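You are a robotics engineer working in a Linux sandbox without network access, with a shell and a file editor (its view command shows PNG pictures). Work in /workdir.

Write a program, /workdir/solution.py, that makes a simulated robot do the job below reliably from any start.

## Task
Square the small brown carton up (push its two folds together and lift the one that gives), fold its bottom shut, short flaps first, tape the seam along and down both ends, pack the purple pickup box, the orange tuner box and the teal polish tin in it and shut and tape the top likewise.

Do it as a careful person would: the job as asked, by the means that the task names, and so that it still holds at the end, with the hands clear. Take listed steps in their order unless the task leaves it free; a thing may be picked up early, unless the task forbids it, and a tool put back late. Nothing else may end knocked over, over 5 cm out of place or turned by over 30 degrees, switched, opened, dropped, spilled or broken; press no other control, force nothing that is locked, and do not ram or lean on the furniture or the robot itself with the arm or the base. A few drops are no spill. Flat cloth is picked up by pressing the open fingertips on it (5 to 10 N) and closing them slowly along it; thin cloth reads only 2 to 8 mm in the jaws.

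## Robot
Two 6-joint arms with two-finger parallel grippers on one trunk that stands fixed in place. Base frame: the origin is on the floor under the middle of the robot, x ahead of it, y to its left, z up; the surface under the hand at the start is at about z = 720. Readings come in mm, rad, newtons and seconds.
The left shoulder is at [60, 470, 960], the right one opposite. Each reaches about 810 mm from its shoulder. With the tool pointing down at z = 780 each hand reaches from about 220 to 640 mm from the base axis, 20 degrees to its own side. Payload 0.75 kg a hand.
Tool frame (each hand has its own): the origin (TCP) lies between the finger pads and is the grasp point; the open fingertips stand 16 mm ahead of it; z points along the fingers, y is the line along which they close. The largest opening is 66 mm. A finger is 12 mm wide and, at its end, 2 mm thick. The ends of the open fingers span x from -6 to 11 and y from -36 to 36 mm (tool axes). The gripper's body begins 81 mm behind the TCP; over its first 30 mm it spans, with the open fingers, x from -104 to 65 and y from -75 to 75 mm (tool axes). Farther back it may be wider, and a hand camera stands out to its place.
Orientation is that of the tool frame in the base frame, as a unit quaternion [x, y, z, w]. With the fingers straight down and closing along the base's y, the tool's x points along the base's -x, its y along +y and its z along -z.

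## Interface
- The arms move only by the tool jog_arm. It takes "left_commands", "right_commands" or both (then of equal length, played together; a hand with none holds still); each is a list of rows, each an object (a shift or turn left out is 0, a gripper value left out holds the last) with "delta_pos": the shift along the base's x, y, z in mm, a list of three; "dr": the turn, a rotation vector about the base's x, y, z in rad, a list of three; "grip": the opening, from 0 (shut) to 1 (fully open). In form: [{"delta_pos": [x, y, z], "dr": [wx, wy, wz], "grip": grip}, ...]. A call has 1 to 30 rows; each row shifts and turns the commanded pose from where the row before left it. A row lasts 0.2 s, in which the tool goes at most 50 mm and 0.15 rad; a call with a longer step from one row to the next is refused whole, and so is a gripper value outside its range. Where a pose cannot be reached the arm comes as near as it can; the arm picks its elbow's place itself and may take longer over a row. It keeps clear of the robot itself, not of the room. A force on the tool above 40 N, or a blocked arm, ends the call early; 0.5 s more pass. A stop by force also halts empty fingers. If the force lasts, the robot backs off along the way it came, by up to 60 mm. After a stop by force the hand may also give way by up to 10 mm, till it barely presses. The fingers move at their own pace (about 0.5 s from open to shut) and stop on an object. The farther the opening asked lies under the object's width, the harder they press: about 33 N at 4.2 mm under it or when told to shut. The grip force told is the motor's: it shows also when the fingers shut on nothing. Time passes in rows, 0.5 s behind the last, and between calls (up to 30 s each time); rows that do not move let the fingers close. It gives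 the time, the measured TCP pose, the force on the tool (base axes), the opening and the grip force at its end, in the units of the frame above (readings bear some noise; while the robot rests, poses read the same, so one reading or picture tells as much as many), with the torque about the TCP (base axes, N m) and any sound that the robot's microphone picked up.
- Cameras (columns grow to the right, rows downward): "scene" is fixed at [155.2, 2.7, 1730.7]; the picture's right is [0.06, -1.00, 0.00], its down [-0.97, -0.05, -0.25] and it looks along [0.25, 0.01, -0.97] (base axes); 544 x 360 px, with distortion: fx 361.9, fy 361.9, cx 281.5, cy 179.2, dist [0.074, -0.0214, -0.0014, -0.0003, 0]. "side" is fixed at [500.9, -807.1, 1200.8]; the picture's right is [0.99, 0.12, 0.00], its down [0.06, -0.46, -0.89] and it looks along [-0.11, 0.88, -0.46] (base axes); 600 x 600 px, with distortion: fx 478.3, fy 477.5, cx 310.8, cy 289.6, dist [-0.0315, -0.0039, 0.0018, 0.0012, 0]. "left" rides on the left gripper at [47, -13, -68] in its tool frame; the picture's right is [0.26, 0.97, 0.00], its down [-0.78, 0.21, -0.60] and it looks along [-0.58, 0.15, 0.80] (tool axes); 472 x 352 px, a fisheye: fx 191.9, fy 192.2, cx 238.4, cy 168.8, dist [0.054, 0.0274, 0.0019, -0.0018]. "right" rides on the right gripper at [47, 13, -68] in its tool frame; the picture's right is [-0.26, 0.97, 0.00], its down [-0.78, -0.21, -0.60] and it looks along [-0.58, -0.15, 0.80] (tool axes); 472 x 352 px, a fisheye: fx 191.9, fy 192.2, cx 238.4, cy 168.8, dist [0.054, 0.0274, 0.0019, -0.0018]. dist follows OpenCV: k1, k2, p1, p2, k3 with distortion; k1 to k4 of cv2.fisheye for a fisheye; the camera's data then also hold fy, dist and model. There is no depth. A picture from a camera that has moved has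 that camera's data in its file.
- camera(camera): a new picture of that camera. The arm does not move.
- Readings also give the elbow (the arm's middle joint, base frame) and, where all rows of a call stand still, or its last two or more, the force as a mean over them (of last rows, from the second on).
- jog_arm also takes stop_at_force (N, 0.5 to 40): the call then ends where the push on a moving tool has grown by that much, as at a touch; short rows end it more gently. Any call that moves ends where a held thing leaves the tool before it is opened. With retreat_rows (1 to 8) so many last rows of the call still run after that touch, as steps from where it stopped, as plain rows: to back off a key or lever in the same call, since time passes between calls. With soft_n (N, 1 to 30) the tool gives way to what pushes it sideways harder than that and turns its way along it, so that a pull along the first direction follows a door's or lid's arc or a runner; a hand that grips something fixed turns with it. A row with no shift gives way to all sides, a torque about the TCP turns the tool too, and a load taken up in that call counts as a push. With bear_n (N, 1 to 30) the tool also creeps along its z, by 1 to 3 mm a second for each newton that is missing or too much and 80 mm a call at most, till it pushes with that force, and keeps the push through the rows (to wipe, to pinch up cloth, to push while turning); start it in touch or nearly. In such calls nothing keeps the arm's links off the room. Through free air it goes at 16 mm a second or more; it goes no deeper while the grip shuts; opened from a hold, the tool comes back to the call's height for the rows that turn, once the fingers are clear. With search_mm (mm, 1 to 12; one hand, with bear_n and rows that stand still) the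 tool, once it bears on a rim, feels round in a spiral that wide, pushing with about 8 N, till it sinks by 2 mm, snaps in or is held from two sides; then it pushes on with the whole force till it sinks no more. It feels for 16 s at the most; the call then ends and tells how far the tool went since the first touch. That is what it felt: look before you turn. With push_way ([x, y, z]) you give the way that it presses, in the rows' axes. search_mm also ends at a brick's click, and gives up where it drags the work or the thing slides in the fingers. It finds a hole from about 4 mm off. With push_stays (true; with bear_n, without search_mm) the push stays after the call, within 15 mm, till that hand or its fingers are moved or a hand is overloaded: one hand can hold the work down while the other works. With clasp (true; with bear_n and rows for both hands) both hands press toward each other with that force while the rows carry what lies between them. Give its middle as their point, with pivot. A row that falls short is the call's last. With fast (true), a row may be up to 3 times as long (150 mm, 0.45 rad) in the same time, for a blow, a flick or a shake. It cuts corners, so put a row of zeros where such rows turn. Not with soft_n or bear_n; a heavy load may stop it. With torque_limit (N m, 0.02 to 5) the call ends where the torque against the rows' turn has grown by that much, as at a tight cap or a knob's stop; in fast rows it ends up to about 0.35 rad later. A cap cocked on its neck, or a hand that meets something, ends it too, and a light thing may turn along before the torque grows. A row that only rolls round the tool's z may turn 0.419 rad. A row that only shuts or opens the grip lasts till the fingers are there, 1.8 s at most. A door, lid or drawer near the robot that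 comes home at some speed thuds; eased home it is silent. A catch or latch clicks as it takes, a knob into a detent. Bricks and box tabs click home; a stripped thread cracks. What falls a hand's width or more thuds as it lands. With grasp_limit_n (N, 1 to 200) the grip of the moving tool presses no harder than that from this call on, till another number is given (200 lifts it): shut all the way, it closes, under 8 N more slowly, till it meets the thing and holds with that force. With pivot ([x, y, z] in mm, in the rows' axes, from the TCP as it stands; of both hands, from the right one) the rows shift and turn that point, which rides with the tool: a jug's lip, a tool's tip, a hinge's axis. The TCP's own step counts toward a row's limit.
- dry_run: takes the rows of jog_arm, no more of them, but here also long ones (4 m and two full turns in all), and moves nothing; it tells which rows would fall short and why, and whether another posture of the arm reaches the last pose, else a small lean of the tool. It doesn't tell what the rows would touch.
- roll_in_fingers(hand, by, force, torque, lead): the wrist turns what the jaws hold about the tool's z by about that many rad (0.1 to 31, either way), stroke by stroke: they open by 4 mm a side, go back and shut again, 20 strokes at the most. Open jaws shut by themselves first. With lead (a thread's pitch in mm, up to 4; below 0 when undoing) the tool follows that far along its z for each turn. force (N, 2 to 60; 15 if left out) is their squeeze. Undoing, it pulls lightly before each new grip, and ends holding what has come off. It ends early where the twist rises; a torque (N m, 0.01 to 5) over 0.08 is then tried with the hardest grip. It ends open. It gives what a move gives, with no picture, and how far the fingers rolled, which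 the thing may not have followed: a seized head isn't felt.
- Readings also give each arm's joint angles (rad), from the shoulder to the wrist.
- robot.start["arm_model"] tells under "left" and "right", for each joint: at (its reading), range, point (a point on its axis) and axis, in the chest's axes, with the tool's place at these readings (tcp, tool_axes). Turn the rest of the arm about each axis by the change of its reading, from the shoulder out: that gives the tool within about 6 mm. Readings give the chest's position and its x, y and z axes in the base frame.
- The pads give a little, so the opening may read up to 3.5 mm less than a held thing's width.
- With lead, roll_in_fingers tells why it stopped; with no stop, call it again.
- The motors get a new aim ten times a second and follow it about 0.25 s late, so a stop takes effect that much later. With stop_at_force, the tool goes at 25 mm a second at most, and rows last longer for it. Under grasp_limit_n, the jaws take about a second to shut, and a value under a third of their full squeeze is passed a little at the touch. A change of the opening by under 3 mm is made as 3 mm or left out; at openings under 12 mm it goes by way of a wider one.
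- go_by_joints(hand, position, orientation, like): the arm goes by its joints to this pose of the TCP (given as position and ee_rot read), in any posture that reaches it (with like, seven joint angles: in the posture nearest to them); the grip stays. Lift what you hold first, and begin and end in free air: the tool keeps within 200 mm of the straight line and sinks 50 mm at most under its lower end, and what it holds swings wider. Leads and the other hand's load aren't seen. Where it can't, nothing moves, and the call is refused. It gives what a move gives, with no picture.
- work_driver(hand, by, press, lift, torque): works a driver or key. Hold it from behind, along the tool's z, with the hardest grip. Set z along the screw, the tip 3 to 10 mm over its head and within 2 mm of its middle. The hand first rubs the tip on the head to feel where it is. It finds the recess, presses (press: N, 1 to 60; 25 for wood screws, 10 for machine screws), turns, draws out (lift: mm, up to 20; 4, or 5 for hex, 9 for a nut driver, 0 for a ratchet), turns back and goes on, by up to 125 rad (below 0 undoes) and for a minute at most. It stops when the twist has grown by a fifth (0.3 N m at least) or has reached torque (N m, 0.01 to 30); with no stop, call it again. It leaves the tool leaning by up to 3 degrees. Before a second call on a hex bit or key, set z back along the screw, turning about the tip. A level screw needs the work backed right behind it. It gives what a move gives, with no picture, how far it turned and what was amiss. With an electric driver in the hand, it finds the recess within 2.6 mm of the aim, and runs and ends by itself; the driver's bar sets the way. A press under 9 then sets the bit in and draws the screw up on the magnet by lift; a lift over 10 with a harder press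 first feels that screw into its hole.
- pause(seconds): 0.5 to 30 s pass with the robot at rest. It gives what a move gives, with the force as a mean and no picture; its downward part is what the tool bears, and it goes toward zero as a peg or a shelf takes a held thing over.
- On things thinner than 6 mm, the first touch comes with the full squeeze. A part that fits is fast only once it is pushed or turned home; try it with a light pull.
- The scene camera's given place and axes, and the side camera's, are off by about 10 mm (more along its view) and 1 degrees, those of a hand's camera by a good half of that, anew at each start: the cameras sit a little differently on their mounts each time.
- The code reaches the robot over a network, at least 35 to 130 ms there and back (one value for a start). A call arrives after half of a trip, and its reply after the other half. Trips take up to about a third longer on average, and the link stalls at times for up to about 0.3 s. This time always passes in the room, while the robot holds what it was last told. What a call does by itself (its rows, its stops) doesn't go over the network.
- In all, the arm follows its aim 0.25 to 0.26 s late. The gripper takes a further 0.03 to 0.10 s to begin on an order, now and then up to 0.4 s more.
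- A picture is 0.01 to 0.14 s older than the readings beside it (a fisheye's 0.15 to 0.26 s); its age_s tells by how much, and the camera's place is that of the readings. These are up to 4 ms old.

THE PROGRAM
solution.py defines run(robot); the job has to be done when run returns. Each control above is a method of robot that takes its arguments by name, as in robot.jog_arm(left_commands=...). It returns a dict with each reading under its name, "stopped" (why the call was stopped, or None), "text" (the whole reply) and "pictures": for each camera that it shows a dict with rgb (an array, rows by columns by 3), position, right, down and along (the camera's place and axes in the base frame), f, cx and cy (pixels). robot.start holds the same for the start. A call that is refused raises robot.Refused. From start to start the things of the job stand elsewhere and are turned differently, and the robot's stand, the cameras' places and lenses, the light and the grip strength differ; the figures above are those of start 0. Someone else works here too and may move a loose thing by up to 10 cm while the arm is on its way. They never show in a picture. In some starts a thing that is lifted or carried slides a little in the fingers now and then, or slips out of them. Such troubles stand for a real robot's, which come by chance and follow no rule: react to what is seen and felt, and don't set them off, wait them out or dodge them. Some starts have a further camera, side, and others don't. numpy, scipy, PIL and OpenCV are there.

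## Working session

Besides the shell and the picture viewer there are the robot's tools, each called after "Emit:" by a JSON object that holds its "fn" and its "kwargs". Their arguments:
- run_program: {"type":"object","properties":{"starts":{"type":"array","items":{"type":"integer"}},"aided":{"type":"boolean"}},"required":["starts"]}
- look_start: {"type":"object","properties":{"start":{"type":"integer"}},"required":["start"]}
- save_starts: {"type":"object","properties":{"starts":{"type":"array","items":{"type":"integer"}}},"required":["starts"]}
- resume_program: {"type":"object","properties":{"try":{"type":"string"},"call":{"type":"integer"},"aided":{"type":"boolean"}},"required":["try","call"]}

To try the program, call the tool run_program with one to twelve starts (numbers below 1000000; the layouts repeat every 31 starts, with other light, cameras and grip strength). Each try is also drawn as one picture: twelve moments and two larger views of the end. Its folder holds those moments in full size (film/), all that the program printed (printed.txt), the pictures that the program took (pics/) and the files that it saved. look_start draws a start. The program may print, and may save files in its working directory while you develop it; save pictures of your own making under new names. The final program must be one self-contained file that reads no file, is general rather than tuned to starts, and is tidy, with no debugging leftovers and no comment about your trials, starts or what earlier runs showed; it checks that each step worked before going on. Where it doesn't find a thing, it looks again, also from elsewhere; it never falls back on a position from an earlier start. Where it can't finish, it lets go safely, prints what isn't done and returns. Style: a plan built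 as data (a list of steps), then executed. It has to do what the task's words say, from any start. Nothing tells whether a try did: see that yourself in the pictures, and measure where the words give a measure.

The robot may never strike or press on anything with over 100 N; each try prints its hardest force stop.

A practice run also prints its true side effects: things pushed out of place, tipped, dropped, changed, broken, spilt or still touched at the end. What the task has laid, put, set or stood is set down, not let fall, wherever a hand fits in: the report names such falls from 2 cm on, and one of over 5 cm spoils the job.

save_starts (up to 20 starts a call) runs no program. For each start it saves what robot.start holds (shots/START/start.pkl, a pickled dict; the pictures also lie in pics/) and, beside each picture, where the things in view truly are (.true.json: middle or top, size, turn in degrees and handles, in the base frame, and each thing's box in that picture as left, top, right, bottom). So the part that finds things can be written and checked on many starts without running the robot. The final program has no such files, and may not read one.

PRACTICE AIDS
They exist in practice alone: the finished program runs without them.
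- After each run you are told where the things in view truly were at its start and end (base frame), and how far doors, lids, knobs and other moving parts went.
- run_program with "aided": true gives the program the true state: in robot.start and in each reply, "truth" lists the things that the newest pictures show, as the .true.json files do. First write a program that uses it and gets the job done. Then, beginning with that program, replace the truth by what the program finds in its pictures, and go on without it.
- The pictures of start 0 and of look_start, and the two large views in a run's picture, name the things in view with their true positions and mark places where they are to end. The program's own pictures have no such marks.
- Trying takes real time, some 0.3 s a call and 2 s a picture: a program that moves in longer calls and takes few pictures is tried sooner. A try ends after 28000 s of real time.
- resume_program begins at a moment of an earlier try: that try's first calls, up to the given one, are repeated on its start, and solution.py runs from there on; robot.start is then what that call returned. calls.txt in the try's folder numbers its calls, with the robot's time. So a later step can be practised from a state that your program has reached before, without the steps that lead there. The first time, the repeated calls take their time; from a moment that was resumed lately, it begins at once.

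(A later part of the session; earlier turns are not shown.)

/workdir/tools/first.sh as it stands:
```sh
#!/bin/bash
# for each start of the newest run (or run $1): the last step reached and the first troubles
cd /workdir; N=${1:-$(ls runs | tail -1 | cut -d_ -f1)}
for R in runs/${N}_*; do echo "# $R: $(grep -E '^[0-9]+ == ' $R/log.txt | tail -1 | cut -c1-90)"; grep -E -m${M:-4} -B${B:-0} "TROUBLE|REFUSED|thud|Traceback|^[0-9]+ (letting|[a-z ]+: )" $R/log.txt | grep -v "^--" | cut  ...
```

Emit:
{"fn": "run_program", "kwargs": {"starts": [50,51,54,55,56,57,58,59,60,61,62,66], "aided": true}}

```text
start 50: the program ran to its end; ended at 1005 s after 570 calls; force stops 0; side effects: none; picture: runs/083_start50/film.png
truly, at the start (base frame, mm): small brown carton middle [410.0, -25.0, 722.0], turned -90.0 degrees; purple pickup box middle [392.0, 341.0, 749.0], turned 32.0 degrees; small brown carton inside top [365.0, -25.0, 793.0], turned -90.0 degrees; orange tuner box middle [437.0, 258.0, 751.0], turned 25.0 degrees; teal polish tin middle [483.0, 174.0, 754.0], turned 29.0 degrees; small brown carton front bottom flap middle [324.0, -25.0, 722.0], turned to 0.0 degrees (shut 90.0, open 0.0); small brown carton back bottom flap middle [324.0, -165.0, 731.0], turned to 0.0 degrees (shut 90.0, open 0.0); small brown carton left bottom flap middle [328.0, 10.0, 728.0], turned to 0.0 degrees (shut 90.0, open 0.0); small brown carton back wall middle [410.0, -165.0, 731.0], turned to 178.0 degrees (shut 90.0, open 0.0); small brown carton left wall middle [410.0, 10.0, 728.0], turned to 2.0 degrees (shut 90.0, open 0.0); small brown carton right bottom flap middle [328.0, -200.0, 724.0], turned to -0.0 degrees (shut 90.0, open 0.0); small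 brown carton right wall middle [410.0, -200.0, 724.0], turned to 2.0 degrees (shut 90.0, open 0.0); small brown carton front top flap middle [496.0, -25.0, 722.0], turned to 0.0 degrees (shut 90.0, open 0.0); small brown carton back top flap middle [496.0, -165.0, 731.0], turned to 0.0 degrees (shut 90.0, open 0.0); small brown carton left top flap middle [492.0, 10.0, 728.0], turned to 0.0 degrees (shut 90.0, open 0.0); order board middle [437.0, 258.0, 724.0], turned 29.0 degrees
truly, at the end (base frame, mm): small brown carton middle [363.0, -231.0, 772.0], turned 126.0 degrees; purple pickup box middle [461.0, -224.0, 747.0], turned 36.0 degrees; small brown carton inside top [421.0, -189.0, 728.0], turned 126.0 degrees; orange tuner box middle [437.0, 258.0, 751.0], turned 25.0 degrees; teal polish tin middle [483.0, 175.0, 754.0], turned 29.0 degrees; small brown carton front top flap middle [363.0, -231.0, 859.0], turned to 0.4 degrees (shut 90.0, open 0.0); red tape gun middle [413.0, -404.0, 749.0], turned -7.0 degrees; small brown carton left top flap middle [482.0, -273.0, 855.0], turned to 0.0 degrees (shut 90.0, open 0.0)
truly, parts that move: small brown carton front bottom flap turns from 90 (shut) to 0 (open) degrees: 0 at the start, 0 to 90.3 on the way, 90.1 at the end; small brown carton back bottom flap turns from 90 (shut) to 0 (open) degrees: 0 at the start, -0.7 to 90.3 on the way, 90.1 at the end; small brown carton left bottom flap turns from 90 (shut) to 0 (open) degrees: 0 at the start, -3.7 to 124.2 on the way, 89.8 at the end; small brown carton back wall turns from 90 (shut) to 0 (open) degrees: 178 at the start, 45 to 178 on the way, 92.7 at the end; small brown carton left wall turns from 90 (shut) to 0 (open) degrees: 2 at the start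, 2 to 135 on the way, 87.3 at the end; small brown carton right bottom flap turns from 90 (shut) to 0 (open) degrees: -0 at the start, -5 to 121.3 on the way, 89.8 at the end; small brown carton right wall turns from 90 (shut) to 0 (open) degrees: 2 at the start, 2 to 135 on the way, 87.3 at the end; small brown carton front top flap turns from 90 (shut) to 0 (open) degrees: 0 at the start, -1.1 to 1.8 on the way, 0.4 at the end

start 51: the program ran to its end; ended at 1608 s after 911 calls; force stops 0; side effects: none; picture: runs/083_start51/film.png
truly, at the start (base frame, mm): purple pickup box middle [380.0, 343.0, 749.0], turned 54.0 degrees; small brown carton inside top [368.0, -87.0, 793.0], turned -107.0 degrees; orange tuner box middle [455.0, 284.0, 751.0], turned 47.0 degrees; teal polish tin middle [529.0, 224.0, 754.0], turned 51.0 degrees; small brown carton left bottom flap middle [342.0, -42.0, 728.0], turned to 0.0 degrees (shut 90.0, open 0.0); small brown carton front bottom flap middle [328.0, -74.0, 722.0], turned to 0.0 degrees (shut 90.0, open 0.0); small brown carton left wall middle [421.0, -67.0, 728.0], turned to 2.0 degrees (shut 90.0, open 0.0); small brown carton back bottom flap middle [286.0, -208.0, 731.0], turned to 0.0 degrees (shut 90.0, open 0.0); small brown carton right bottom flap middle [279.0, -243.0, 724.0], turned to -0.0 degrees (shut 90.0, open 0.0); small brown carton back wall middle [369.0, -234.0, 731.0], turned to 178.0 degrees (shut 90.0, open 0.0); order board middle [455.0, 284.0, 724.0], turned 51.0 degrees; small brown carton left top flap middle [499.0, -91.0, 728.0], turned to 0.0 degrees (shut 90.0, open 0.0); small brown carton right wall middle [358.0, -267.0, 724.0], turned to 2.0 degrees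 (shut 90.0, open 0.0); small brown carton front top flap middle [493.0, -126.0, 722.0], turned to 0.0 degrees (shut 90.0, open 0.0); small brown carton back top flap middle [451.0, -259.0, 731.0], turned to 0.0 degrees (shut 90.0, open 0.0); small brown carton right top flap middle [437.0, -292.0, 724.0], turned to -0.0 degrees (shut 90.0, open 0.0)
truly, at the end (base frame, mm): small brown carton middle [337.0, -195.0, 772.0], turned 130.0 degrees; red tape gun middle [460.0, -473.0, 749.0], turned -26.0 degrees
truly, parts that move: small brown carton left bottom flap turns from 90 (shut) to 0 (open) degrees: 0 at the start, -3.9 to 124.8 on the way, 89.7 at the end; small brown carton front bottom flap turns from 90 (shut) to 0 (open) degrees: 0 at the start, 0 to 90.3 on the way, 90 at the end; small brown carton left wall turns from 90 (shut) to 0 (open) degrees: 2 at the start, 2 to 135 on the way, 87.3 at the end; small brown carton back bottom flap turns from 90 (shut) to 0 (open) degrees: 0 at the start, -0.2 to 90.3 on the way, 90 at the end; small brown carton right bottom flap turns from 90 (shut) to 0 (open) degrees: -0 at the start, -4.9 to 122 on the way, 89.7 at the end; small brown carton back wall turns from 90 (shut) to 0 (open) degrees: 178 at the start, 45 to 178 on the way, 92.7 at the end; small brown carton left top flap turns from 90 (shut) to 0 (open) degrees: 0 at the start, 0 to 124.9 on the way, 90 at the end; small brown carton right wall turns from 90 (shut) to 0 (open) degrees: 2 at the start, 2 to 135 on the way, 87.3 at the end

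start 54: the program ran to its end; ended at 1021 s after 574 calls; force stops 0; side effects: none; picture: runs/083_start54/film.png
truly, at the start (base frame, mm): small brown carton middle [413.0, -207.0, 722.0], turned -103.0 degrees; purple pickup box middle [481.0, 12.0, 749.0], turned -161.0 degrees; small brown carton inside top [370.0, -197.0, 793.0], turned -103.0 degrees; orange tuner box middle [454.0, 103.0, 751.0], turned -168.0 degrees; teal polish tin middle [427.0, 194.0, 754.0], turned -164.0 degrees; order board middle [454.0, 103.0, 724.0], turned -164.0 degrees; small brown carton back wall middle [383.0, -344.0, 731.0], turned to 178.0 degrees (shut 90.0, open 0.0); small brown carton back bottom flap middle [298.0, -325.0, 731.0], turned to 0.0 degrees (shut 90.0, open 0.0); small brown carton back top flap middle [467.0, -363.0, 731.0], turned to 0.0 degrees (shut 90.0, open 0.0); small brown carton right bottom flap middle [294.0, -360.0, 724.0], turned to -0.0 degrees (shut 90.0, open 0.0); small brown carton left bottom flap middle [340.0, -155.0, 728.0], turned to 0.0 degrees (shut 90.0, open 0.0); small brown carton left wall middle [421.0, -173.0, 728.0], turned to 2.0 degrees (shut 90.0, open 0.0); small brown carton front bottom flap middle [329.0, -188.0, 722.0], turned to 0.0 degrees (shut 90.0, open 0.0); small brown carton front top flap middle [497.0, -226.0, 722.0], turned to 0.0 degrees (shut 90.0, open 0.0); small brown carton left top flap middle [501.0, -191.0, 728.0], turned to 0.0 degrees (shut 90.0, open 0.0); red tape gun middle [372.0, -564.0, 749.0], turned 21.0 degrees
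truly, at the end (base frame, mm): small brown carton middle [452.0, -139.0, 841.0], turned 132.0 degrees; purple pickup box middle [481.0, 12.0, 749.0], turned -161.0 degrees; small brown carton inside top [399.0, -187.0, 886.0], turned 132.0 degrees; orange tuner box middle [454.0, 104.0, 751.0], turned -168.0 degrees; teal polish tin middle [427.0, 195.0, 754.0], turned -164.0 degrees; small brown carton back bottom flap middle [368.0, -207.0, 892.0], turned to 90.2 degrees (shut 90.0, open 0.0); small brown carton left bottom flap middle [445.0, -237.0, 888.0], turned to 90.0 degrees (shut 90.0, open 0.0); small brown carton back wall middle [341.0, -231.0, 841.0], turned to 92.6 degrees (shut 90.0, open 0.0); small brown carton left wall middle [468.0, -265.0, 841.0], turned to 87.4 degrees (shut 90.0, open 0.0); red tape gun middle [586.0, -576.0, 748.0], turned 150.0 degrees
truly, parts that move: small brown carton back wall turns from 90 (shut) to 0 (open) degrees: 178 at the start, 45 to 178 on the way, 92.6 at the end; small brown carton back bottom flap turns from 90 (shut) to 0 (open) degrees: 0 at the start, -1.2 to 90.3 on the way, 90.2 at the end; small brown carton back top flap turns from 90 (shut) to 0 (open) degrees: 0 at the start, -0.9 to 5.5 on the way, 0.9 at the end; small brown carton right bottom flap turns from 90 (shut) to 0 (open) degrees: -0 at the start, -5.1 to 123.2 on the way, 90 at the end; small brown carton left bottom flap turns from 90 (shut) to 0 (open) degrees: 0 at the start, -3.9 to 124.2 on the way, 90 at the end; small brown carton left wall turns from 90 (shut) to 0 (open) degrees: 2 at the start, 2 to 135 on the way, 87.4 at the end; small brown carton front bottom flap turns from 90 (shut) to 0 (open) degrees: 0 at the start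, -0.2 to 90.3 on the way, 90.3 at the end; small brown carton front top flap turns from 90 (shut) to 0 (open) degrees: 0 at the start, -3.4 to 2.2 on the way, -0 at the end

start 55: the program ran to its end; ended at 1453 s after 811 calls; force stops 1, the hardest at 47 N; side effects: none; picture: runs/083_start55/film.png
truly, at the start (base frame, mm): purple pickup box middle [378.0, 148.0, 749.0], turned 77.0 degrees; small brown carton inside top [344.0, -130.0, 793.0], turned -78.0 degrees; orange tuner box middle [469.0, 123.0, 751.0], turned 70.0 degrees; teal polish tin middle [560.0, 97.0, 754.0], turned 74.0 degrees; small brown carton back wall middle [417.0, -257.0, 731.0], turned to 178.0 degrees (shut 90.0, open 0.0); small brown carton back bottom flap middle [333.0, -276.0, 731.0], turned to 0.0 degrees (shut 90.0, open 0.0); small brown carton left wall middle [380.0, -86.0, 728.0], turned to 2.0 degrees (shut 90.0, open 0.0); small brown carton front bottom flap middle [303.0, -139.0, 722.0], turned to 0.0 degrees (shut 90.0, open 0.0); small brown carton left bottom flap middle [299.0, -104.0, 728.0], turned to 0.0 degrees (shut 90.0, open 0.0); small brown carton right wall middle [425.0, -292.0, 724.0], turned to 2.0 degrees (shut 90.0, open 0.0); small brown carton right bottom flap middle [344.0, -309.0, 724.0], turned to -0.0 degrees (shut 90.0, open 0.0); small brown carton back top flap middle [501.0, -239.0, 731.0], turned to 0.0 degrees (shut 90.0, open 0.0); small brown carton front top flap middle [472.0, -102.0, 722.0], turned to 0.0 degrees (shut 90.0, open 0.0); small brown carton left top flap middle [460.0, -69.0, 728.0], turned to 0.0 degrees (shut 90.0, open 0.0); small brown carton right top flap middle [505.0, -274.0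, 724.0], turned to -0.0 degrees (shut 90.0, open 0.0); order board middle [469.0, 123.0, 724.0], turned 74.0 degrees
truly, at the end (base frame, mm): small brown carton middle [350.0, -202.0, 772.0], turned 130.0 degrees; purple pickup box middle [427.0, -153.0, 751.0], turned 41.0 degrees; small brown carton inside top [405.0, -156.0, 728.0], turned 130.0 degrees; orange tuner box middle [360.0, -86.0, 750.0], turned 42.0 degrees; teal polish tin middle [416.0, -102.0, 752.0], turned -3.0 degrees; red tape gun middle [393.0, -487.0, 749.0], turned -18.0 degrees; small brown carton front top flap middle [352.0, -200.0, 859.0], turned to 5.4 degrees (shut 90.0, open 0.0); small brown carton left top flap middle [471.0, -235.0, 855.0], turned to 1.4 degrees (shut 90.0, open 0.0)
truly, parts that move: small brown carton back wall turns from 90 (shut) to 0 (open) degrees: 178 at the start, 45 to 178 on the way, 92.5 at the end; small brown carton back bottom flap turns from 90 (shut) to 0 (open) degrees: 0 at the start, -0.7 to 90.3 on the way, 90 at the end; small brown carton left wall turns from 90 (shut) to 0 (open) degrees: 2 at the start, 2 to 135 on the way, 87.5 at the end; small brown carton front bottom flap turns from 90 (shut) to 0 (open) degrees: 0 at the start, 0 to 90.3 on the way, 90 at the end; small brown carton left bottom flap turns from 90 (shut) to 0 (open) degrees: 0 at the start, -4.7 to 124.3 on the way, 89.7 at the end; small brown carton right wall turns from 90 (shut) to 0 (open) degrees: 2 at the start, 2 to 135 on the way, 87.5 at the end; small brown carton right bottom flap turns from 90 (shut) to 0 (open) degrees: -0 at the start, -5 to 121.6 on the way, 89.7 at the end; small brown carton back top flap turns from 90 (shut) to 0 (open)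 degrees: 0 at the start, -0.9 to 2.9 on the way, 0.2 at the end

start 56: the program ran to its end; ended at 934 s after 484 calls; force stops 0; side effects: none; picture: runs/083_start56/film.png
truly, at the start (base frame, mm): small brown carton middle [439.0, -120.0, 722.0], turned -58.0 degrees; purple pickup box middle [420.0, 182.0, 749.0], turned 122.0 degrees; small brown carton inside top [401.0, -143.0, 793.0], turned -58.0 degrees; orange tuner box middle [503.0, 229.0, 751.0], turned 115.0 degrees; teal polish tin middle [586.0, 275.0, 754.0], turned 119.0 degrees; small brown carton left bottom flap middle [350.0, -133.0, 728.0], turned to 0.0 degrees (shut 90.0, open 0.0); small brown carton front bottom flap middle [365.0, -165.0, 722.0], turned to 0.0 degrees (shut 90.0, open 0.0); small brown carton left wall middle [420.0, -90.0, 728.0], turned to 2.0 degrees (shut 90.0, open 0.0); small brown carton back bottom flap middle [439.0, -284.0, 731.0], turned to 0.0 degrees (shut 90.0, open 0.0); small brown carton left top flap middle [490.0, -47.0, 728.0], turned to 0.0 degrees (shut 90.0, open 0.0); small brown carton back wall middle [512.0, -239.0, 731.0], turned to 178.0 degrees (shut 90.0, open 0.0); small brown carton front top flap middle [512.0, -74.0, 722.0], turned to 0.0 degrees (shut 90.0, open 0.0); small brown carton right bottom flap middle [460.0, -312.0, 724.0], turned to -0.0 degrees (shut 90.0, open 0.0); small brown carton right wall middle [531.0, -269.0, 724.0], turned to 2.0 degrees (shut 90.0, open 0.0); small brown carton back top flap middle [586.0, -193.0, 731.0], turned to 0.0 degrees (shut 90.0, open 0.0)
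truly, at the end (base frame, mm): small brown carton middle [437.0, -44.0, 841.0], turned 133.0 degrees; purple pickup box middle [420.0, 182.0, 749.0], turned 122.0 degrees; small brown carton inside top [384.0, -93.0, 886.0], turned 133.0 degrees; orange tuner box middle [503.0, 229.0, 751.0], turned 115.0 degrees; teal polish tin middle [586.0, 275.0, 754.0], turned 119.0 degrees
truly, parts that move: small brown carton left bottom flap turns from 90 (shut) to 0 (open) degrees: 0 at the start, -4.7 to 124.5 on the way, 90 at the end; small brown carton front bottom flap turns from 90 (shut) to 0 (open) degrees: 0 at the start, 0 to 90.3 on the way, 90.3 at the end; small brown carton left wall turns from 90 (shut) to 0 (open) degrees: 2 at the start, 2 to 135 on the way, 87.3 at the end; small brown carton back bottom flap turns from 90 (shut) to 0 (open) degrees: 0 at the start, -0.3 to 90.3 on the way, 90.2 at the end; small brown carton left top flap turns from 90 (shut) to 0 (open) degrees: 0 at the start, 0 to 0 on the way, 0 at the end; small brown carton back wall turns from 90 (shut) to 0 (open) degrees: 178 at the start, 45 to 178 on the way, 92.7 at the end; small brown carton front top flap turns from 90 (shut) to 0 (open) degrees: 0 at the start, -3.5 to 5.3 on the way, 0.8 at the end; small brown carton right bottom flap turns from 90 (shut) to 0 (open) degrees: -0 at the start, -5.1 to 116.6 on the way, 90 at the end

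start 57: the program ran to its end; ended at 617 s after 340 calls; force stops 0; side effects: none; picture: runs/083_start57/film.png
truly, at the start (base frame, mm): small brown carton middle [327.0, -172.0, 722.0], turned -69.0 degrees; purple pickup box middle [476.0, 259.0, 749.0], turned -19.0 degrees; small brown carton inside top [285.0, -188.0, 793.0], turned -69.0 degrees; orange tuner box middle [440.0, 171.0, 751.0], turned -26.0 degrees; teal polish tin middle [404.0, 83.0, 754.0], turned -22.0 degrees; small brown carton back top flap middle [458.0, -271.0, 731.0], turned to 0.0 degrees (shut 90.0, open 0.0); small brown carton back wall middle [377.0, -302.0, 731.0], turned to 178.0 degrees (shut 90.0, open 0.0); small brown carton front top flap middle [408.0, -141.0, 722.0], turned to 0.0 degrees (shut 90.0, open 0.0); small brown carton back bottom flap middle [296.0, -333.0, 731.0], turned to 0.0 degrees (shut 90.0, open 0.0); small brown carton left top flap middle [392.0, -109.0, 728.0], turned to 0.0 degrees (shut 90.0, open 0.0); small brown carton left wall middle [315.0, -139.0, 728.0], turned to 2.0 degrees (shut 90.0, open 0.0); order board middle [440.0, 171.0, 724.0], turned -22.0 degrees; small brown carton front bottom flap middle [246.0, -203.0, 722.0], turned to 0.0 degrees (shut 90.0, open 0.0); small brown carton left bottom flap middle [238.0, -168.0, 728.0], turned to 0.0 degrees (shut 90.0, open 0.0); red tape gun middle [347.0, -520.0, 749.0], turned 7.0 degrees; carton leaflet middle [753.0, -97.0, 853.0], turned -107.0 degrees
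truly, at the end (base frame, mm): small brown carton middle [429.0, -97.0, 841.0], turned 132.0 degrees; purple pickup box middle [476.0, 259.0, 749.0], turned -19.0 degrees; small brown carton inside top [377.0, -146.0, 886.0], turned 132.0 degrees; orange tuner box middle [440.0, 171.0, 751.0], turned -26.0 degrees; teal polish tin middle [404.0, 83.0, 754.0], turned -22.0 degrees; red tape gun middle [347.0, -520.0, 749.0], turned 7.0 degrees; small brown carton back bottom flap middle [342.0, -174.0, 915.0], turned to 50.5 degrees (shut 90.0, open 0.0); small brown carton left bottom flap middle [424.0, -197.0, 890.0], turned to 87.5 degrees (shut 90.0, open 0.0); small brown carton back wall middle [322.0, -192.0, 841.0], turned to 91.0 degrees (shut 90.0, open 0.0); small brown carton left wall middle [448.0, -224.0, 841.0], turned to 89.0 degrees (shut 90.0, open 0.0)
truly, parts that move: small brown carton back top flap turns from 90 (shut) to 0 (open) degrees: 0 at the start, -1.3 to 2 on the way, 0.5 at the end; small brown carton back wall turns from 90 (shut) to 0 (open) degrees: 178 at the start, 45 to 178 on the way, 91 at the end; small brown carton front top flap turns from 90 (shut) to 0 (open) degrees: 0 at the start, -0.3 to 6.3 on the way, 0.6 at the end; small brown carton back bottom flap turns from 90 (shut) to 0 (open) degrees: 0 at the start, -0.6 to 90.3 on the way, 50.5 at the end; small brown carton left top flap turns from 90 (shut) to 0 (open) degrees: 0 at the start, 0 to 0 on the way, 0 at the end; small brown carton left wall turns from 90 (shut) to 0 (open) degrees: 2 at the start, 2 to 135 on the way, 89 at the end; small brown carton front bottom flap turns from 90 (shut) to 0 (open) degrees: 0 at the start, 0 to 90.3 on the way,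 50.4 at the end; small brown carton left bottom flap turns from 90 (shut) to 0 (open) degrees: 0 at the start, -4.6 to 124.3 on the way, 87.5 at the end

start 58: the program ran to its end; ended at 1325 s after 721 calls; force stops 1, the hardest at 44 N; side effects: teal polish tin was let fall 3 cm into its place; picture: runs/083_start58/film.png
truly, at the start (base frame, mm): small brown carton middle [401.0, -125.0, 722.0], turned -102.0 degrees; purple pickup box middle [515.0, 130.0, 749.0], turned 154.0 degrees; small brown carton inside top [357.0, -116.0, 793.0], turned -102.0 degrees; orange tuner box middle [561.0, 213.0, 751.0], turned 147.0 degrees; teal polish tin middle [607.0, 296.0, 754.0], turned 151.0 degrees; small brown carton back wall middle [373.0, -262.0, 731.0], turned to 178.0 degrees (shut 90.0, open 0.0); small brown carton back bottom flap middle [288.0, -245.0, 731.0], turned to 0.0 degrees (shut 90.0, open 0.0); small brown carton left wall middle [408.0, -91.0, 728.0], turned to 2.0 degrees (shut 90.0, open 0.0); small brown carton front bottom flap middle [316.0, -108.0, 722.0], turned to 0.0 degrees (shut 90.0, open 0.0); small brown carton left bottom flap middle [327.0, -74.0, 728.0], turned to 0.0 degrees (shut 90.0, open 0.0); small brown carton back top flap middle [458.0, -279.0, 731.0], turned to 0.0 degrees (shut 90.0, open 0.0); small brown carton front top flap middle [486.0, -142.0, 722.0], turned to 0.0 degrees (shut 90.0, open 0.0); order board middle [561.0, 213.0, 724.0], turned 151.0 degrees; small brown carton left top flap middle [489.0, -107.0, 728.0], turned to 0.0 degrees (shut 90.0, open 0.0); red tape gun middle [472.0, -511.0, 749.0], turned 15.0 degrees
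truly, at the end (base frame, mm): small brown carton middle [355.0, -245.0, 772.0], turned 124.0 degrees; purple pickup box middle [447.0, -235.0, 747.0], turned 32.0 degrees; small brown carton inside top [415.0, -205.0, 728.0], turned 124.0 degrees; orange tuner box middle [381.0, -141.0, 750.0], turned 40.0 degrees; teal polish tin middle [441.0, -166.0, 750.0], turned 125.0 degrees; small brown carton front top flap middle [360.0, -242.0, 858.0], turned to 9.2 degrees (shut 90.0, open 0.0); small brown carton left top flap middle [472.0, -291.0, 855.0], turned to 1.5 degrees (shut 90.0, open 0.0); red tape gun middle [471.0, -498.0, 749.0], turned 19.0 degrees
truly, parts that move: small brown carton back wall turns from 90 (shut) to 0 (open) degrees: 178 at the start, 45 to 178 on the way, 92.7 at the end; small brown carton back bottom flap turns from 90 (shut) to 0 (open) degrees: 0 at the start, 0 to 90.3 on the way, 90 at the end; small brown carton left wall turns from 90 (shut) to 0 (open) degrees: 2 at the start, 2 to 135 on the way, 87.3 at the end; small brown carton front bottom flap turns from 90 (shut) to 0 (open) degrees: 0 at the start, 0 to 90.3 on the way, 90 at the end; small brown carton left bottom flap turns from 90 (shut) to 0 (open) degrees: 0 at the start, -4.2 to 124.9 on the way, 89.7 at the end; small brown carton back top flap turns from 90 (shut) to 0 (open) degrees: 0 at the start, -2.7 to 2.2 on the way, -1.4 at the end; small brown carton front top flap turns from 90 (shut) to 0 (open) degrees: 0 at the start, -23.4 to 13.4 on the way, 9.2 at the end; small brown carton left top flap turns from 90 (shut) to 0 (open) degrees: 0 at the start, 0 to 1.5 on the way, 1.5 at the end

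start 59: the program ran to its end; ended at 1558 s after 867 calls; force stops 0; side effects: none; picture: runs/083_start59/film.png
truly, at the start (base frame, mm): purple pickup box middle [338.0, 170.0, 749.0], turned 66.0 degrees; small brown carton inside top [314.0, -146.0, 793.0], turned -98.0 degrees; orange tuner box middle [423.0, 127.0, 751.0], turned 59.0 degrees; teal polish tin middle [508.0, 84.0, 754.0], turned 63.0 degrees; small brown carton back top flap middle [424.0, -302.0, 731.0], turned to 0.0 degrees (shut 90.0, open 0.0); small brown carton back wall middle [339.0, -290.0, 731.0], turned to 178.0 degrees (shut 90.0, open 0.0); small brown carton right top flap middle [416.0, -336.0, 724.0], turned to -0.0 degrees (shut 90.0, open 0.0); small brown carton right wall middle [334.0, -325.0, 724.0], turned to 2.0 degrees (shut 90.0, open 0.0); small brown carton front top flap middle [443.0, -164.0, 722.0], turned to 0.0 degrees (shut 90.0, open 0.0); small brown carton back bottom flap middle [253.0, -279.0, 731.0], turned to 0.0 degrees (shut 90.0, open 0.0); small brown carton right bottom flap middle [252.0, -314.0, 724.0], turned to -0.0 degrees (shut 90.0, open 0.0); small brown carton left top flap middle [444.0, -128.0, 728.0], turned to 0.0 degrees (shut 90.0, open 0.0); small brown carton left wall middle [363.0, -117.0, 728.0], turned to 2.0 degrees (shut 90.0, open 0.0); red tape gun middle [398.0, -505.0, 749.0], turned -18.0 degrees; small brown carton front bottom flap middle [272.0, -140.0, 722.0], turned to 0.0 degrees (shut 90.0, open 0.0); small brown carton left bottom flap middle [281.0, -106.0, 728.0], turned to 0.0 degrees (shut 90.0, open 0.0)
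truly, at the end (base frame, mm): small brown carton middle [333.0, -197.0, 772.0], turned 128.0 degrees; red tape gun middle [416.0, -513.0, 749.0], turned -22.0 degrees
truly, parts that move: small brown carton back top flap turns from 90 (shut) to 0 (open) degrees: 0 at the start, -2.1 to 90.3 on the way, 90.3 at the end; small brown carton back wall turns from 90 (shut) to 0 (open) degrees: 178 at the start, 45 to 178 on the way, 92.1 at the end; small brown carton right top flap turns from 90 (shut) to 0 (open) degrees: -0 at the start, -0.1 to 114 on the way, 90 at the end; small brown carton right wall turns from 90 (shut) to 0 (open) degrees: 2 at the start, 2 to 135 on the way, 87.9 at the end; small brown carton front top flap turns from 90 (shut) to 0 (open) degrees: 0 at the start, -2.4 to 90.3 on the way, 90.2 at the end; small brown carton back bottom flap turns from 90 (shut) to 0 (open) degrees: 0 at the start, 0 to 90.3 on the way, 90 at the end; small brown carton right bottom flap turns from 90 (shut) to 0 (open) degrees: -0 at the start, -4.9 to 122.4 on the way, 89.7 at the end; small brown carton left top flap turns from 90 (shut) to 0 (open) degrees: 0 at the start, 0 to 124.4 on the way, 90 at the end

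start 60: the program ran to its end; ended at 1050 s after 567 calls; force stops 0; side effects: none; picture: runs/083_start60/film.png
truly, at the start (base frame, mm): small brown carton middle [455.0, -107.0, 722.0], turned -79.0 degrees; purple pickup box middle [568.0, 150.0, 749.0], turned -90.0 degrees; small brown carton inside top [412.0, -115.0, 793.0], turned -79.0 degrees; orange tuner box middle [473.0, 154.0, 751.0], turned -97.0 degrees; teal polish tin middle [378.0, 159.0, 754.0], turned -93.0 degrees; small brown carton left bottom flap middle [368.0, -88.0, 728.0], turned to 0.0 degrees (shut 90.0, open 0.0); small brown carton front bottom flap middle [371.0, -123.0, 722.0], turned to 0.0 degrees (shut 90.0, open 0.0); small brown carton back bottom flap middle [397.0, -260.0, 731.0], turned to 0.0 degrees (shut 90.0, open 0.0); small brown carton left wall middle [449.0, -72.0, 728.0], turned to 2.0 degrees (shut 90.0, open 0.0); order board middle [473.0, 154.0, 724.0], turned -93.0 degrees; small brown carton back wall middle [481.0, -244.0, 731.0], turned to 178.0 degrees (shut 90.0, open 0.0); small brown carton left top flap middle [530.0, -57.0, 728.0], turned to 0.0 degrees (shut 90.0, open 0.0); small brown carton front top flap middle [540.0, -91.0, 722.0], turned to 0.0 degrees (shut 90.0, open 0.0); small brown carton back top flap middle [566.0, -228.0, 731.0], turned to 0.0 degrees (shut 90.0, open 0.0); red tape gun middle [404.0, -452.0, 749.0], turned -14.0 degrees
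truly, at the end (base frame, mm): small brown carton middle [426.0, -102.0, 841.0], turned 133.0 degrees; purple pickup box middle [568.0, 150.0, 749.0], turned -90.0 degrees; small brown carton inside top [374.0, -150.0, 886.0], turned 133.0 degrees; orange tuner box middle [473.0, 154.0, 751.0], turned -97.0 degrees; teal polish tin middle [378.0, 159.0, 754.0], turned -93.0 degrees; red tape gun middle [410.0, -455.0, 749.0], turned -19.0 degrees; small brown carton left bottom flap middle [421.0, -199.0, 888.0], turned to 90.0 degrees (shut 90.0, open 0.0); small brown carton back bottom flap middle [343.0, -170.0, 892.0], turned to 90.2 degrees (shut 90.0, open 0.0); small brown carton back wall middle [317.0, -195.0, 841.0], turned to 92.7 degrees (shut 90.0, open 0.0)
truly, parts that move: small brown carton left bottom flap turns from 90 (shut) to 0 (open) degrees: 0 at the start, -4.7 to 123.9 on the way, 90 at the end; small brown carton front bottom flap turns from 90 (shut) to 0 (open) degrees: 0 at the start, 0 to 90.3 on the way, 90.3 at the end; small brown carton back bottom flap turns from 90 (shut) to 0 (open) degrees: 0 at the start, -1 to 90.3 on the way, 90.2 at the end; small brown carton left wall turns from 90 (shut) to 0 (open) degrees: 2 at the start, 2 to 135 on the way, 87.3 at the end; small brown carton back wall turns from 90 (shut) to 0 (open) degrees: 178 at the start, 45 to 178 on the way, 92.7 at the end; small brown carton left top flap turns from 90 (shut) to 0 (open) degrees: 0 at the start, 0 to 0 on the way, 0 at the end; small brown carton front top flap turns from 90 (shut) to 0 (open) degrees: 0 at the start, -2.5 to 4.5 on the way, 0 at the end; small brown carton back top flap turns from 90 (shut) to 0 (open) degrees: 0 at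 the start, -2.5 to 4.4 on the way, 0.7 at the end

start 61: the program ran to its end; ended at 1549 s after 907 calls; force stops 3, the hardest at 42 N; side effects: none; picture: runs/083_start61/film.png
truly, at the start (base frame, mm): purple pickup box middle [289.0, 128.0, 749.0], turned 138.0 degrees; small brown carton inside top [324.0, -101.0, 793.0], turned -121.0 degrees; orange tuner box middle [356.0, 195.0, 751.0], turned 131.0 degrees; teal polish tin middle [423.0, 263.0, 754.0], turned 135.0 degrees; small brown carton back top flap middle [362.0, -289.0, 731.0], turned to 0.0 degrees (shut 90.0, open 0.0); small brown carton back wall middle [289.0, -244.0, 731.0], turned to 178.0 degrees (shut 90.0, open 0.0); small brown carton front top flap middle [435.0, -169.0, 722.0], turned to 0.0 degrees (shut 90.0, open 0.0); small brown carton left top flap middle [450.0, -137.0, 728.0], turned to 0.0 degrees (shut 90.0, open 0.0); small brown carton left wall middle [380.0, -94.0, 728.0], turned to 2.0 degrees (shut 90.0, open 0.0); order board middle [356.0, 195.0, 724.0], turned 135.0 degrees; small brown carton right top flap middle [341.0, -317.0, 724.0], turned to -0.0 degrees (shut 90.0, open 0.0); small brown carton right wall middle [270.0, -274.0, 724.0], turned to 2.0 degrees (shut 90.0, open 0.0); small brown carton back bottom flap middle [215.0, -199.0, 731.0], turned to 0.0 degrees (shut 90.0, open 0.0); small brown carton front bottom flap middle [288.0, -79.0, 722.0], turned to 0.0 degrees (shut 90.0, open 0.0); small brown carton left bottom flap middle [310.0, -51.0, 728.0], turned to 0.0 degrees (shut 90.0, open 0.0); red tape gun middle [367.0, -477.0, 749.0], turned 2.0 degrees
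truly, at the end (base frame, mm): small brown carton middle [285.0, -94.0, 772.0], turned 127.0 degrees; purple pickup box middle [383.0, -97.0, 747.0], turned -150.0 degrees; small brown carton inside top [342.0, -50.0, 728.0], turned 127.0 degrees; teal polish tin middle [370.0, -27.0, 748.0], turned 109.0 degrees; red tape gun middle [368.0, -568.0, 749.0], turned 4.0 degrees
truly, parts that move: small brown carton back top flap turns from 90 (shut) to 0 (open) degrees: 0 at the start, -1.3 to 4.6 on the way, -1.3 at the end; small brown carton back wall turns from 90 (shut) to 0 (open) degrees: 178 at the start, 45 to 178 on the way, 92.8 at the end; small brown carton front top flap turns from 90 (shut) to 0 (open) degrees: 0 at the start, -2.7 to 4.7 on the way, 1.4 at the end; small brown carton left top flap turns from 90 (shut) to 0 (open) degrees: 0 at the start, 0 to 9 on the way, 1.4 at the end; small brown carton left wall turns from 90 (shut) to 0 (open) degrees: 2 at the start, 2 to 135 on the way, 87.2 at the end; small brown carton right top flap turns from 90 (shut) to 0 (open) degrees: -0 at the start, -77.1 to 120.4 on the way, 67.2 at the end; small brown carton right wall turns from 90 (shut) to 0 (open) degrees: 2 at the start, 2 to 135 on the way, 87.2 at the end; small brown carton back bottom flap turns from 90 (shut) to 0 (open) degrees: 0 at the start, -1.2 to 90.3 on the way, 90 at the end

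start 62: the program ran to its end; ended at 2393 s after 1304 calls; force stops 0; side effects: none; picture: runs/083_start62/film.png
truly, at the start (base frame, mm): small brown carton middle [357.0, -93.0, 722.0], turned -82.0 degrees; purple pickup box middle [366.0, 298.0, 749.0], turned 46.0 degrees; small brown carton inside top [313.0, -99.0, 793.0], turned -82.0 degrees; orange tuner box middle [431.0, 228.0, 751.0], turned 39.0 degrees; teal polish tin middle [496.0, 158.0, 754.0], turned 43.0 degrees; order board middle [431.0, 228.0, 724.0], turned 43.0 degrees; small brown carton left wall middle [352.0, -58.0, 728.0], turned to 2.0 degrees (shut 90.0, open 0.0); small brown carton left bottom flap middle [270.0, -70.0, 728.0], turned to 0.0 degrees (shut 90.0, open 0.0); small brown carton front bottom flap middle [271.0, -105.0, 722.0], turned to 0.0 degrees (shut 90.0, open 0.0); small brown carton back wall middle [377.0, -231.0, 731.0], turned to 178.0 degrees (shut 90.0, open 0.0); small brown carton left top flap middle [433.0, -46.0, 728.0], turned to 0.0 degrees (shut 90.0, open 0.0); small brown carton front top flap middle [442.0, -80.0, 722.0], turned to 0.0 degrees (shut 90.0, open 0.0); small brown carton back bottom flap middle [291.0, -243.0, 731.0], turned to 0.0 degrees (shut 90.0, open 0.0); small brown carton back top flap middle [462.0, -219.0, 731.0], turned to 0.0 degrees (shut 90.0, open 0.0); small brown carton right wall middle [382.0, -266.0, 724.0], turned to 2.0 degrees (shut 90.0, open 0.0); small brown carton right bottom flap middle [300.0, -278.0, 724.0], turned to -0.0 degrees (shut 90.0, open 0.0)
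truly, at the end (base frame, mm): small brown carton middle [339.0, -193.0, 772.0], turned 128.0 degrees; small brown carton inside top [396.0, -149.0, 728.0], turned 128.0 degrees; red tape gun middle [377.0, -550.0, 749.0], turned -35.0 degrees
truly, parts that move: small brown carton left wall turns from 90 (shut) to 0 (open) degrees: 2 at the start, 2 to 135 on the way, 87.5 at the end; small brown carton left bottom flap turns from 90 (shut) to 0 (open) degrees: 0 at the start, -2.4 to 125.1 on the way, 89.7 at the end; small brown carton front bottom flap turns from 90 (shut) to 0 (open) degrees: 0 at the start, 0 to 90.4 on the way, 90 at the end; small brown carton back wall turns from 90 (shut) to 0 (open) degrees: 178 at the start, 45 to 178 on the way, 92.5 at the end; small brown carton left top flap turns from 90 (shut) to 0 (open) degrees: 0 at the start, 0 to 125.3 on the way, 90 at the end; small brown carton front top flap turns from 90 (shut) to 0 (open) degrees: 0 at the start, -1.4 to 90.3 on the way, 90.2 at the end; small brown carton back bottom flap turns from 90 (shut) to 0 (open) degrees: 0 at the start, -2.5 to 90.3 on the way, 90 at the end; small brown carton back top flap turns from 90 (shut) to 0 (open) degrees: 0 at the start, -2.2 to 90.3 on the way, 90.3 at the end

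start 66: the program ran to its end; ended at 1737 s after 959 calls; force stops 0; side effects: none; picture: runs/083_start66/film.png
truly, at the start (base frame, mm): small brown carton middle [426.0, 6.0, 722.0], turned -77.0 degrees; purple pickup box middle [571.0, 234.0, 749.0], turned -83.0 degrees; small brown carton inside top [383.0, -4.0, 793.0], turned -77.0 degrees; orange tuner box middle [476.0, 228.0, 751.0], turned -90.0 degrees; teal polish tin middle [381.0, 221.0, 754.0], turned -86.0 degrees; small brown carton front bottom flap middle [342.0, -14.0, 722.0], turned to 0.0 degrees (shut 90.0, open 0.0); small brown carton left bottom flap middle [338.0, 21.0, 728.0], turned to 0.0 degrees (shut 90.0, open 0.0); small brown carton back bottom flap middle [373.0, -150.0, 731.0], turned to 0.0 degrees (shut 90.0, open 0.0); small brown carton left wall middle [418.0, 40.0, 728.0], turned to 2.0 degrees (shut 90.0, open 0.0); small brown carton right bottom flap middle [385.0, -183.0, 724.0], turned to -0.0 degrees (shut 90.0, open 0.0); small brown carton back wall middle [457.0, -131.0, 731.0], turned to 178.0 degrees (shut 90.0, open 0.0); small brown carton left top flap middle [499.0, 58.0, 728.0], turned to 0.0 degrees (shut 90.0, open 0.0); small brown carton front top flap middle [510.0, 25.0, 722.0], turned to 0.0 degrees (shut 90.0, open 0.0); order board middle [476.0, 228.0, 724.0], turned -86.0 degrees; small brown carton back top flap middle [542.0, -111.0, 731.0], turned to 0.0 degrees (shut 90.0, open 0.0); small brown carton right top flap middle [546.0, -147.0, 724.0], turned to -0.0 degrees (shut 90.0, open 0.0)
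truly, at the end (base frame, mm): small brown carton middle [334.0, -193.0, 772.0], turned 128.0 degrees; red tape gun middle [445.0, -345.0, 749.0], turned -4.0 degrees
truly, parts that move: small brown carton front bottom flap turns from 90 (shut) to 0 (open) degrees: 0 at the start, 0 to 90.3 on the way, 90 at the end; small brown carton left bottom flap turns from 90 (shut) to 0 (open) degrees: 0 at the start, -3.8 to 124.5 on the way, 89.7 at the end; small brown carton back bottom flap turns from 90 (shut) to 0 (open) degrees: 0 at the start, -0.1 to 90.3 on the way, 90 at the end; small brown carton left wall turns from 90 (shut) to 0 (open) degrees: 2 at the start, 2 to 135 on the way, 87.3 at the end; small brown carton right bottom flap turns from 90 (shut) to 0 (open) degrees: -0 at the start, -5.1 to 121.7 on the way, 89.7 at the end; small brown carton back wall turns from 90 (shut) to 0 (open) degrees: 178 at the start, 45 to 178 on the way, 92.7 at the end; small brown carton left top flap turns from 90 (shut) to 0 (open) degrees: 0 at the start, 0 to 125 on the way, 90 at the end; small brown carton front top flap turns from 90 (shut) to 0 (open) degrees: 0 at the start, -0.8 to 90.3 on the way, 90.2 at the end
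```

```bash
cd /workdir; M=5 W=170 tools/first.sh 083
```

```text
# runs/083_start50: 438 == 8 pack the purple box t849
520 pack the purple box: the purple box is not in the carton
520 TROUBLE [('pack', 2404)] [(509, 'purple pickup box')]
532 pack the purple box: the left hand has no room for its next move
532 TROUBLE [('pack', 2386), ('pass_on', 2337), ('reach', 1289)] [(509, 'purple pickup box')]
545 pack the purple box: the left hand has no room for its next move
# runs/083_start51: 911 == end t1608 cpu119 [(487, 'purple pickup box'), (529, 'orange tuner box'), (671, 'pur
532 pack the orange box: the orange box has moved
532 TROUBLE [('pack', 2391), ('pick', 2282), ('check', 1332)] [(487, 'purple pickup box'), (529, 'orange tuner box')]
# runs/083_start54: 519 == 6 leave the gun where it was t958
370 tape the bottom: the tape does not take hold
370 TROUBLE [('tape', 2144), ('tape_second_half', 2103), ('roll_on', 2054)] 
494 tape the bottom: a pose was out of reach
494 TROUBLE [('tape', 2144), ('tape_second_half', 2107), ('shift', 356), ('move', 353)] 
504  ! stopped in row 30 (right hand): the held thing left the tool; the commanded pose is now the measured one heard: thud
# runs/083_start55: 673 == 11 fold the short top flaps t1182
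678 fold the short top flaps: stopped in row 3 (right hand): the force on the tool passed its limit at 47 N (the readings are from after the stop); the commanded pose is 
678 TROUBLE [('fold_short_flaps', 1791), ('bring', 1662), ('settle', 367), ('move', 353)] [(520, 'purple pickup box'), (526, 'purple pickup box'), (541, 'purple pickup bo
716 fold the short top flaps: stopped in row 6 (right hand): the arm was blocked (hand on something outside); the commanded pose is now the measured one
716 TROUBLE [('fold_short_flaps', 1795), ('follow', 1777), ('move', 353), ('send', 348)] [(520, 'purple pickup box'), (526, 'purple pickup box'), (541, 'purple pickup box
756 fold the short top flaps: stopped in row 6 (right hand): the arm was blocked (hand on something outside); the commanded pose is now the measured one
# runs/083_start56: 241 == 5 tape the bottom t487
360 tape the bottom: the tape does not hold the seam and both ends
360 TROUBLE [('tape', 2149)] 
392 tape the bottom: the carton has moved
392 TROUBLE [('tape', 2143), ('tape_first_half', 2081), ('hold_down', 2034), ('check', 1332)] 
436  ! stopped in row 14 (right hand): the held thing left the tool; the commanded pose is now the measured one heard: thud
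# runs/083_start57: 241 == 5 tape the bottom t473
266 tape the bottom: the gun has moved
266 TROUBLE [('tape', 2142), ('take_gun', 1943), ('gun_below', 1923)] 
286 tape the bottom: the gun has moved
286 TROUBLE [('tape', 2142), ('take_gun', 1943), ('gun_below', 1923)] 
306 tape the bottom: the gun has moved
# runs/083_start58: 563 == 10 pack the tin t1057
624 pack the tin: the tin is not in the carton
624 TROUBLE [('pack', 2404)] [(486, 'purple pickup box'), (620, 'teal polish tin'), (621, 'purple pickup box'), (621, 'orange tuner box'), (621, 'teal polish tin')]
639 pack the tin: stopped in row 3 (right hand): the force on the tool passed its limit at 44 N (the readings are from after the stop); the commanded pose is now the meas
639 TROUBLE [('pack', 2384), ('bring', 1662), ('settle', 367), ('move', 353)] [(486, 'purple pickup box'), (620, 'teal polish tin'), (621, 'purple pickup box'), (621, 'or
689 pack the tin: the tin has moved
# runs/083_start59: 867 == end t1558 cpu125 [(503, 'purple pickup box'), (644, 'purple pickup box'), (644, 'or
# runs/083_start60: 266 == 5 tape the bottom t513
390 tape the bottom: the tape does not hold the seam and both ends
390 TROUBLE [('tape', 2149)] 
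440 tape the bottom: the carton has moved
440 TROUBLE [('tape', 2143), ('tape_first_half', 2081), ('hold_down', 2034), ('check', 1332)] 
491 tape the bottom: the carton has moved
# runs/083_start61: 769 == 12 fold the long top flaps t1372
93 square the carton up: the left fingers have slipped over the fold
93 TROUBLE [('square_up', 1563)] 
592 pack the orange box: the orange box has moved
592 TROUBLE [('pack', 2391), ('pick', 2282), ('check', 1332)] [(546, 'purple pickup box'), (589, 'orange tuner box')]
650 pack the tin: the tin has moved
# runs/083_start62: 1304 == end t2392 cpu161 [(906, 'purple pickup box'), (936, 'orange tuner box'), (1041, 'p
367 tape the bottom: the tape does not hold the seam and both ends
367 TROUBLE [('tape', 2149)] 
503 tape the bottom: the tape does not hold the seam and both ends
503 TROUBLE [('tape', 2149)] 
638 tape the bottom: the tape does not hold the seam and both ends
# runs/083_start66: 959 == end t1737 cpu142 [(665, 'purple pickup box'), (665, 'orange tuner box'), (665, 'tea
680 fold the short top flaps: a pose was out of reach
680 TROUBLE [('fold_short_flaps', 1793), ('settle', 367), ('move', 353), ('send', 348)] [(665, 'purple pickup box'), (665, 'orange tuner box'), (665, 'teal polish tin')]
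730 fold the long top flaps: a pose was out of reach
730 TROUBLE [('fold_long_flaps', 1812), ('follow', 1777), ('move', 353), ('send', 348)] [(665, 'purple pickup box'), (665, 'orange tuner box'), (665, 'teal polish tin')]
```

```bash
cd /workdir; python3 tools/tape2.py 083 | cut -c1-220
```

```text
50@298 <-2,6> <0,-1> w2 w6 <-2,4> t2 t5 t11 t12 <716,-1344> e-6 e-4 e-4 S s12 l12 r12
51@274 <-1,4> <3,-1> w0 w-5 w-4 <0,4> t2 S t5 t7 t9 <4,-1> e-8 e-10 e-9 e-7 S e-8 s10 l12 r12
51@806 <0,0> <3,-3> w-3 S w0 <0,1> t5 t9 t10 t10 <4,-2> e0 e0 S e-1 S s12 l12 r12
54@305 <-3,4> <0,-3> w10 w8 <-4,0> t8 t15 t15 t16 <3,-3> e16 e15 e15 TROUBLE roll_on
54@419 <-4,2> <1,-2> w8 w9 <-4,-3> t5 t12 t14 t16 <2,-3> e11 e8 e7 S TROUBLE move
55@311 <0,0> <3,-2> w7 w9 <1,0> t2 t5 t11 t12 <2,4> e0 e1 e0 S s12 l12 r12
56@270 <-4,4> <-1,-1> w7 w12 <-5,4> t10 t12 t16 t21 <505,-805> S e9 e13 e14 S TROUBLE tape
56@382 TROUBLE check
56@430 TROUBLE send
58@274 <-2,-6> <-4,-3> w6 w8 <0,-3> t3 t9 t12 t12 <3,1> e4 e4 e5 S s12 l12 r12
59@301 <-1,-2> <-2,-4> w1 w4 <-1,1> t1 t10 t14 t15 <492,-813> e12 e14 e14 S s12 l12 r12
59@764 <-1,-1> <-1,-2> w3 S w4 w16 <-2,1> t2 t6 t12 t13 <563,-891> e2 e1 S e3 S s12 l12 r12
60@300 <-2,-1> <-7,1> w5 w4 <-3,3> t2 t8 t11 t10 <2,-4> e-4 e-5 e-5 S e-4 e-6!126 TROUBLE tape
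60@429 TROUBLE check
60@480 TROUBLE check
60@531 TROUBLE check
61@304 <0,3> <2,4> w-4 w-4 <2,-1> t-9 t1 t3 t10 <5,-4> e-10 e-9 e-7 S s12 l12 r12
62@265 <2,1> <-2,1> w2 w8 <1,2> t-1 t4 t8 t7 <1,3> e-4 e-2 e-2 e-3 S s8 l12 r12 TROUBLE tape
62@400 <2357,-3536> <-2,2> w5 w11 <1,0> t3 t8 t13 t5 <397,-505> e-1 e-5 e-6 e-6 S s9 l12 r12 TROUBLE tape
62@536 <1486,-1668> <-2,2> w8 w9 <0,-2> t-5 t-1 t1 t2 <623,-750> e2 e-3 e-9 e-9 S e-10!125 s9 l12 r12 TROUBLE tape
62@671 <3087,-3494> <-2,-1> w9 w11 <0,-2> t-2 t-1 t5 t2 <386,-387> e-3 e-5 e-12 S s10 l12 r12
62@1202 <2,-1> <-3,2> w10 S w13 <2,0> t4 t6 t13 t10 <482,-514> e2 e3 S e2 S s12 l12 r12
66@296 <1,2> <0,0> w1 w1 <0,5> t3 t7 t5 t3 <3,3> e-8 e-12 e-9 e-10 S s12 l12 r12
66@856 <-1,6> <1,1> S w-2 S w1 <-1,5> t-1 t5 t10 t10 <3,-1> e2 e0 S e1 S s12 l12 r12
```

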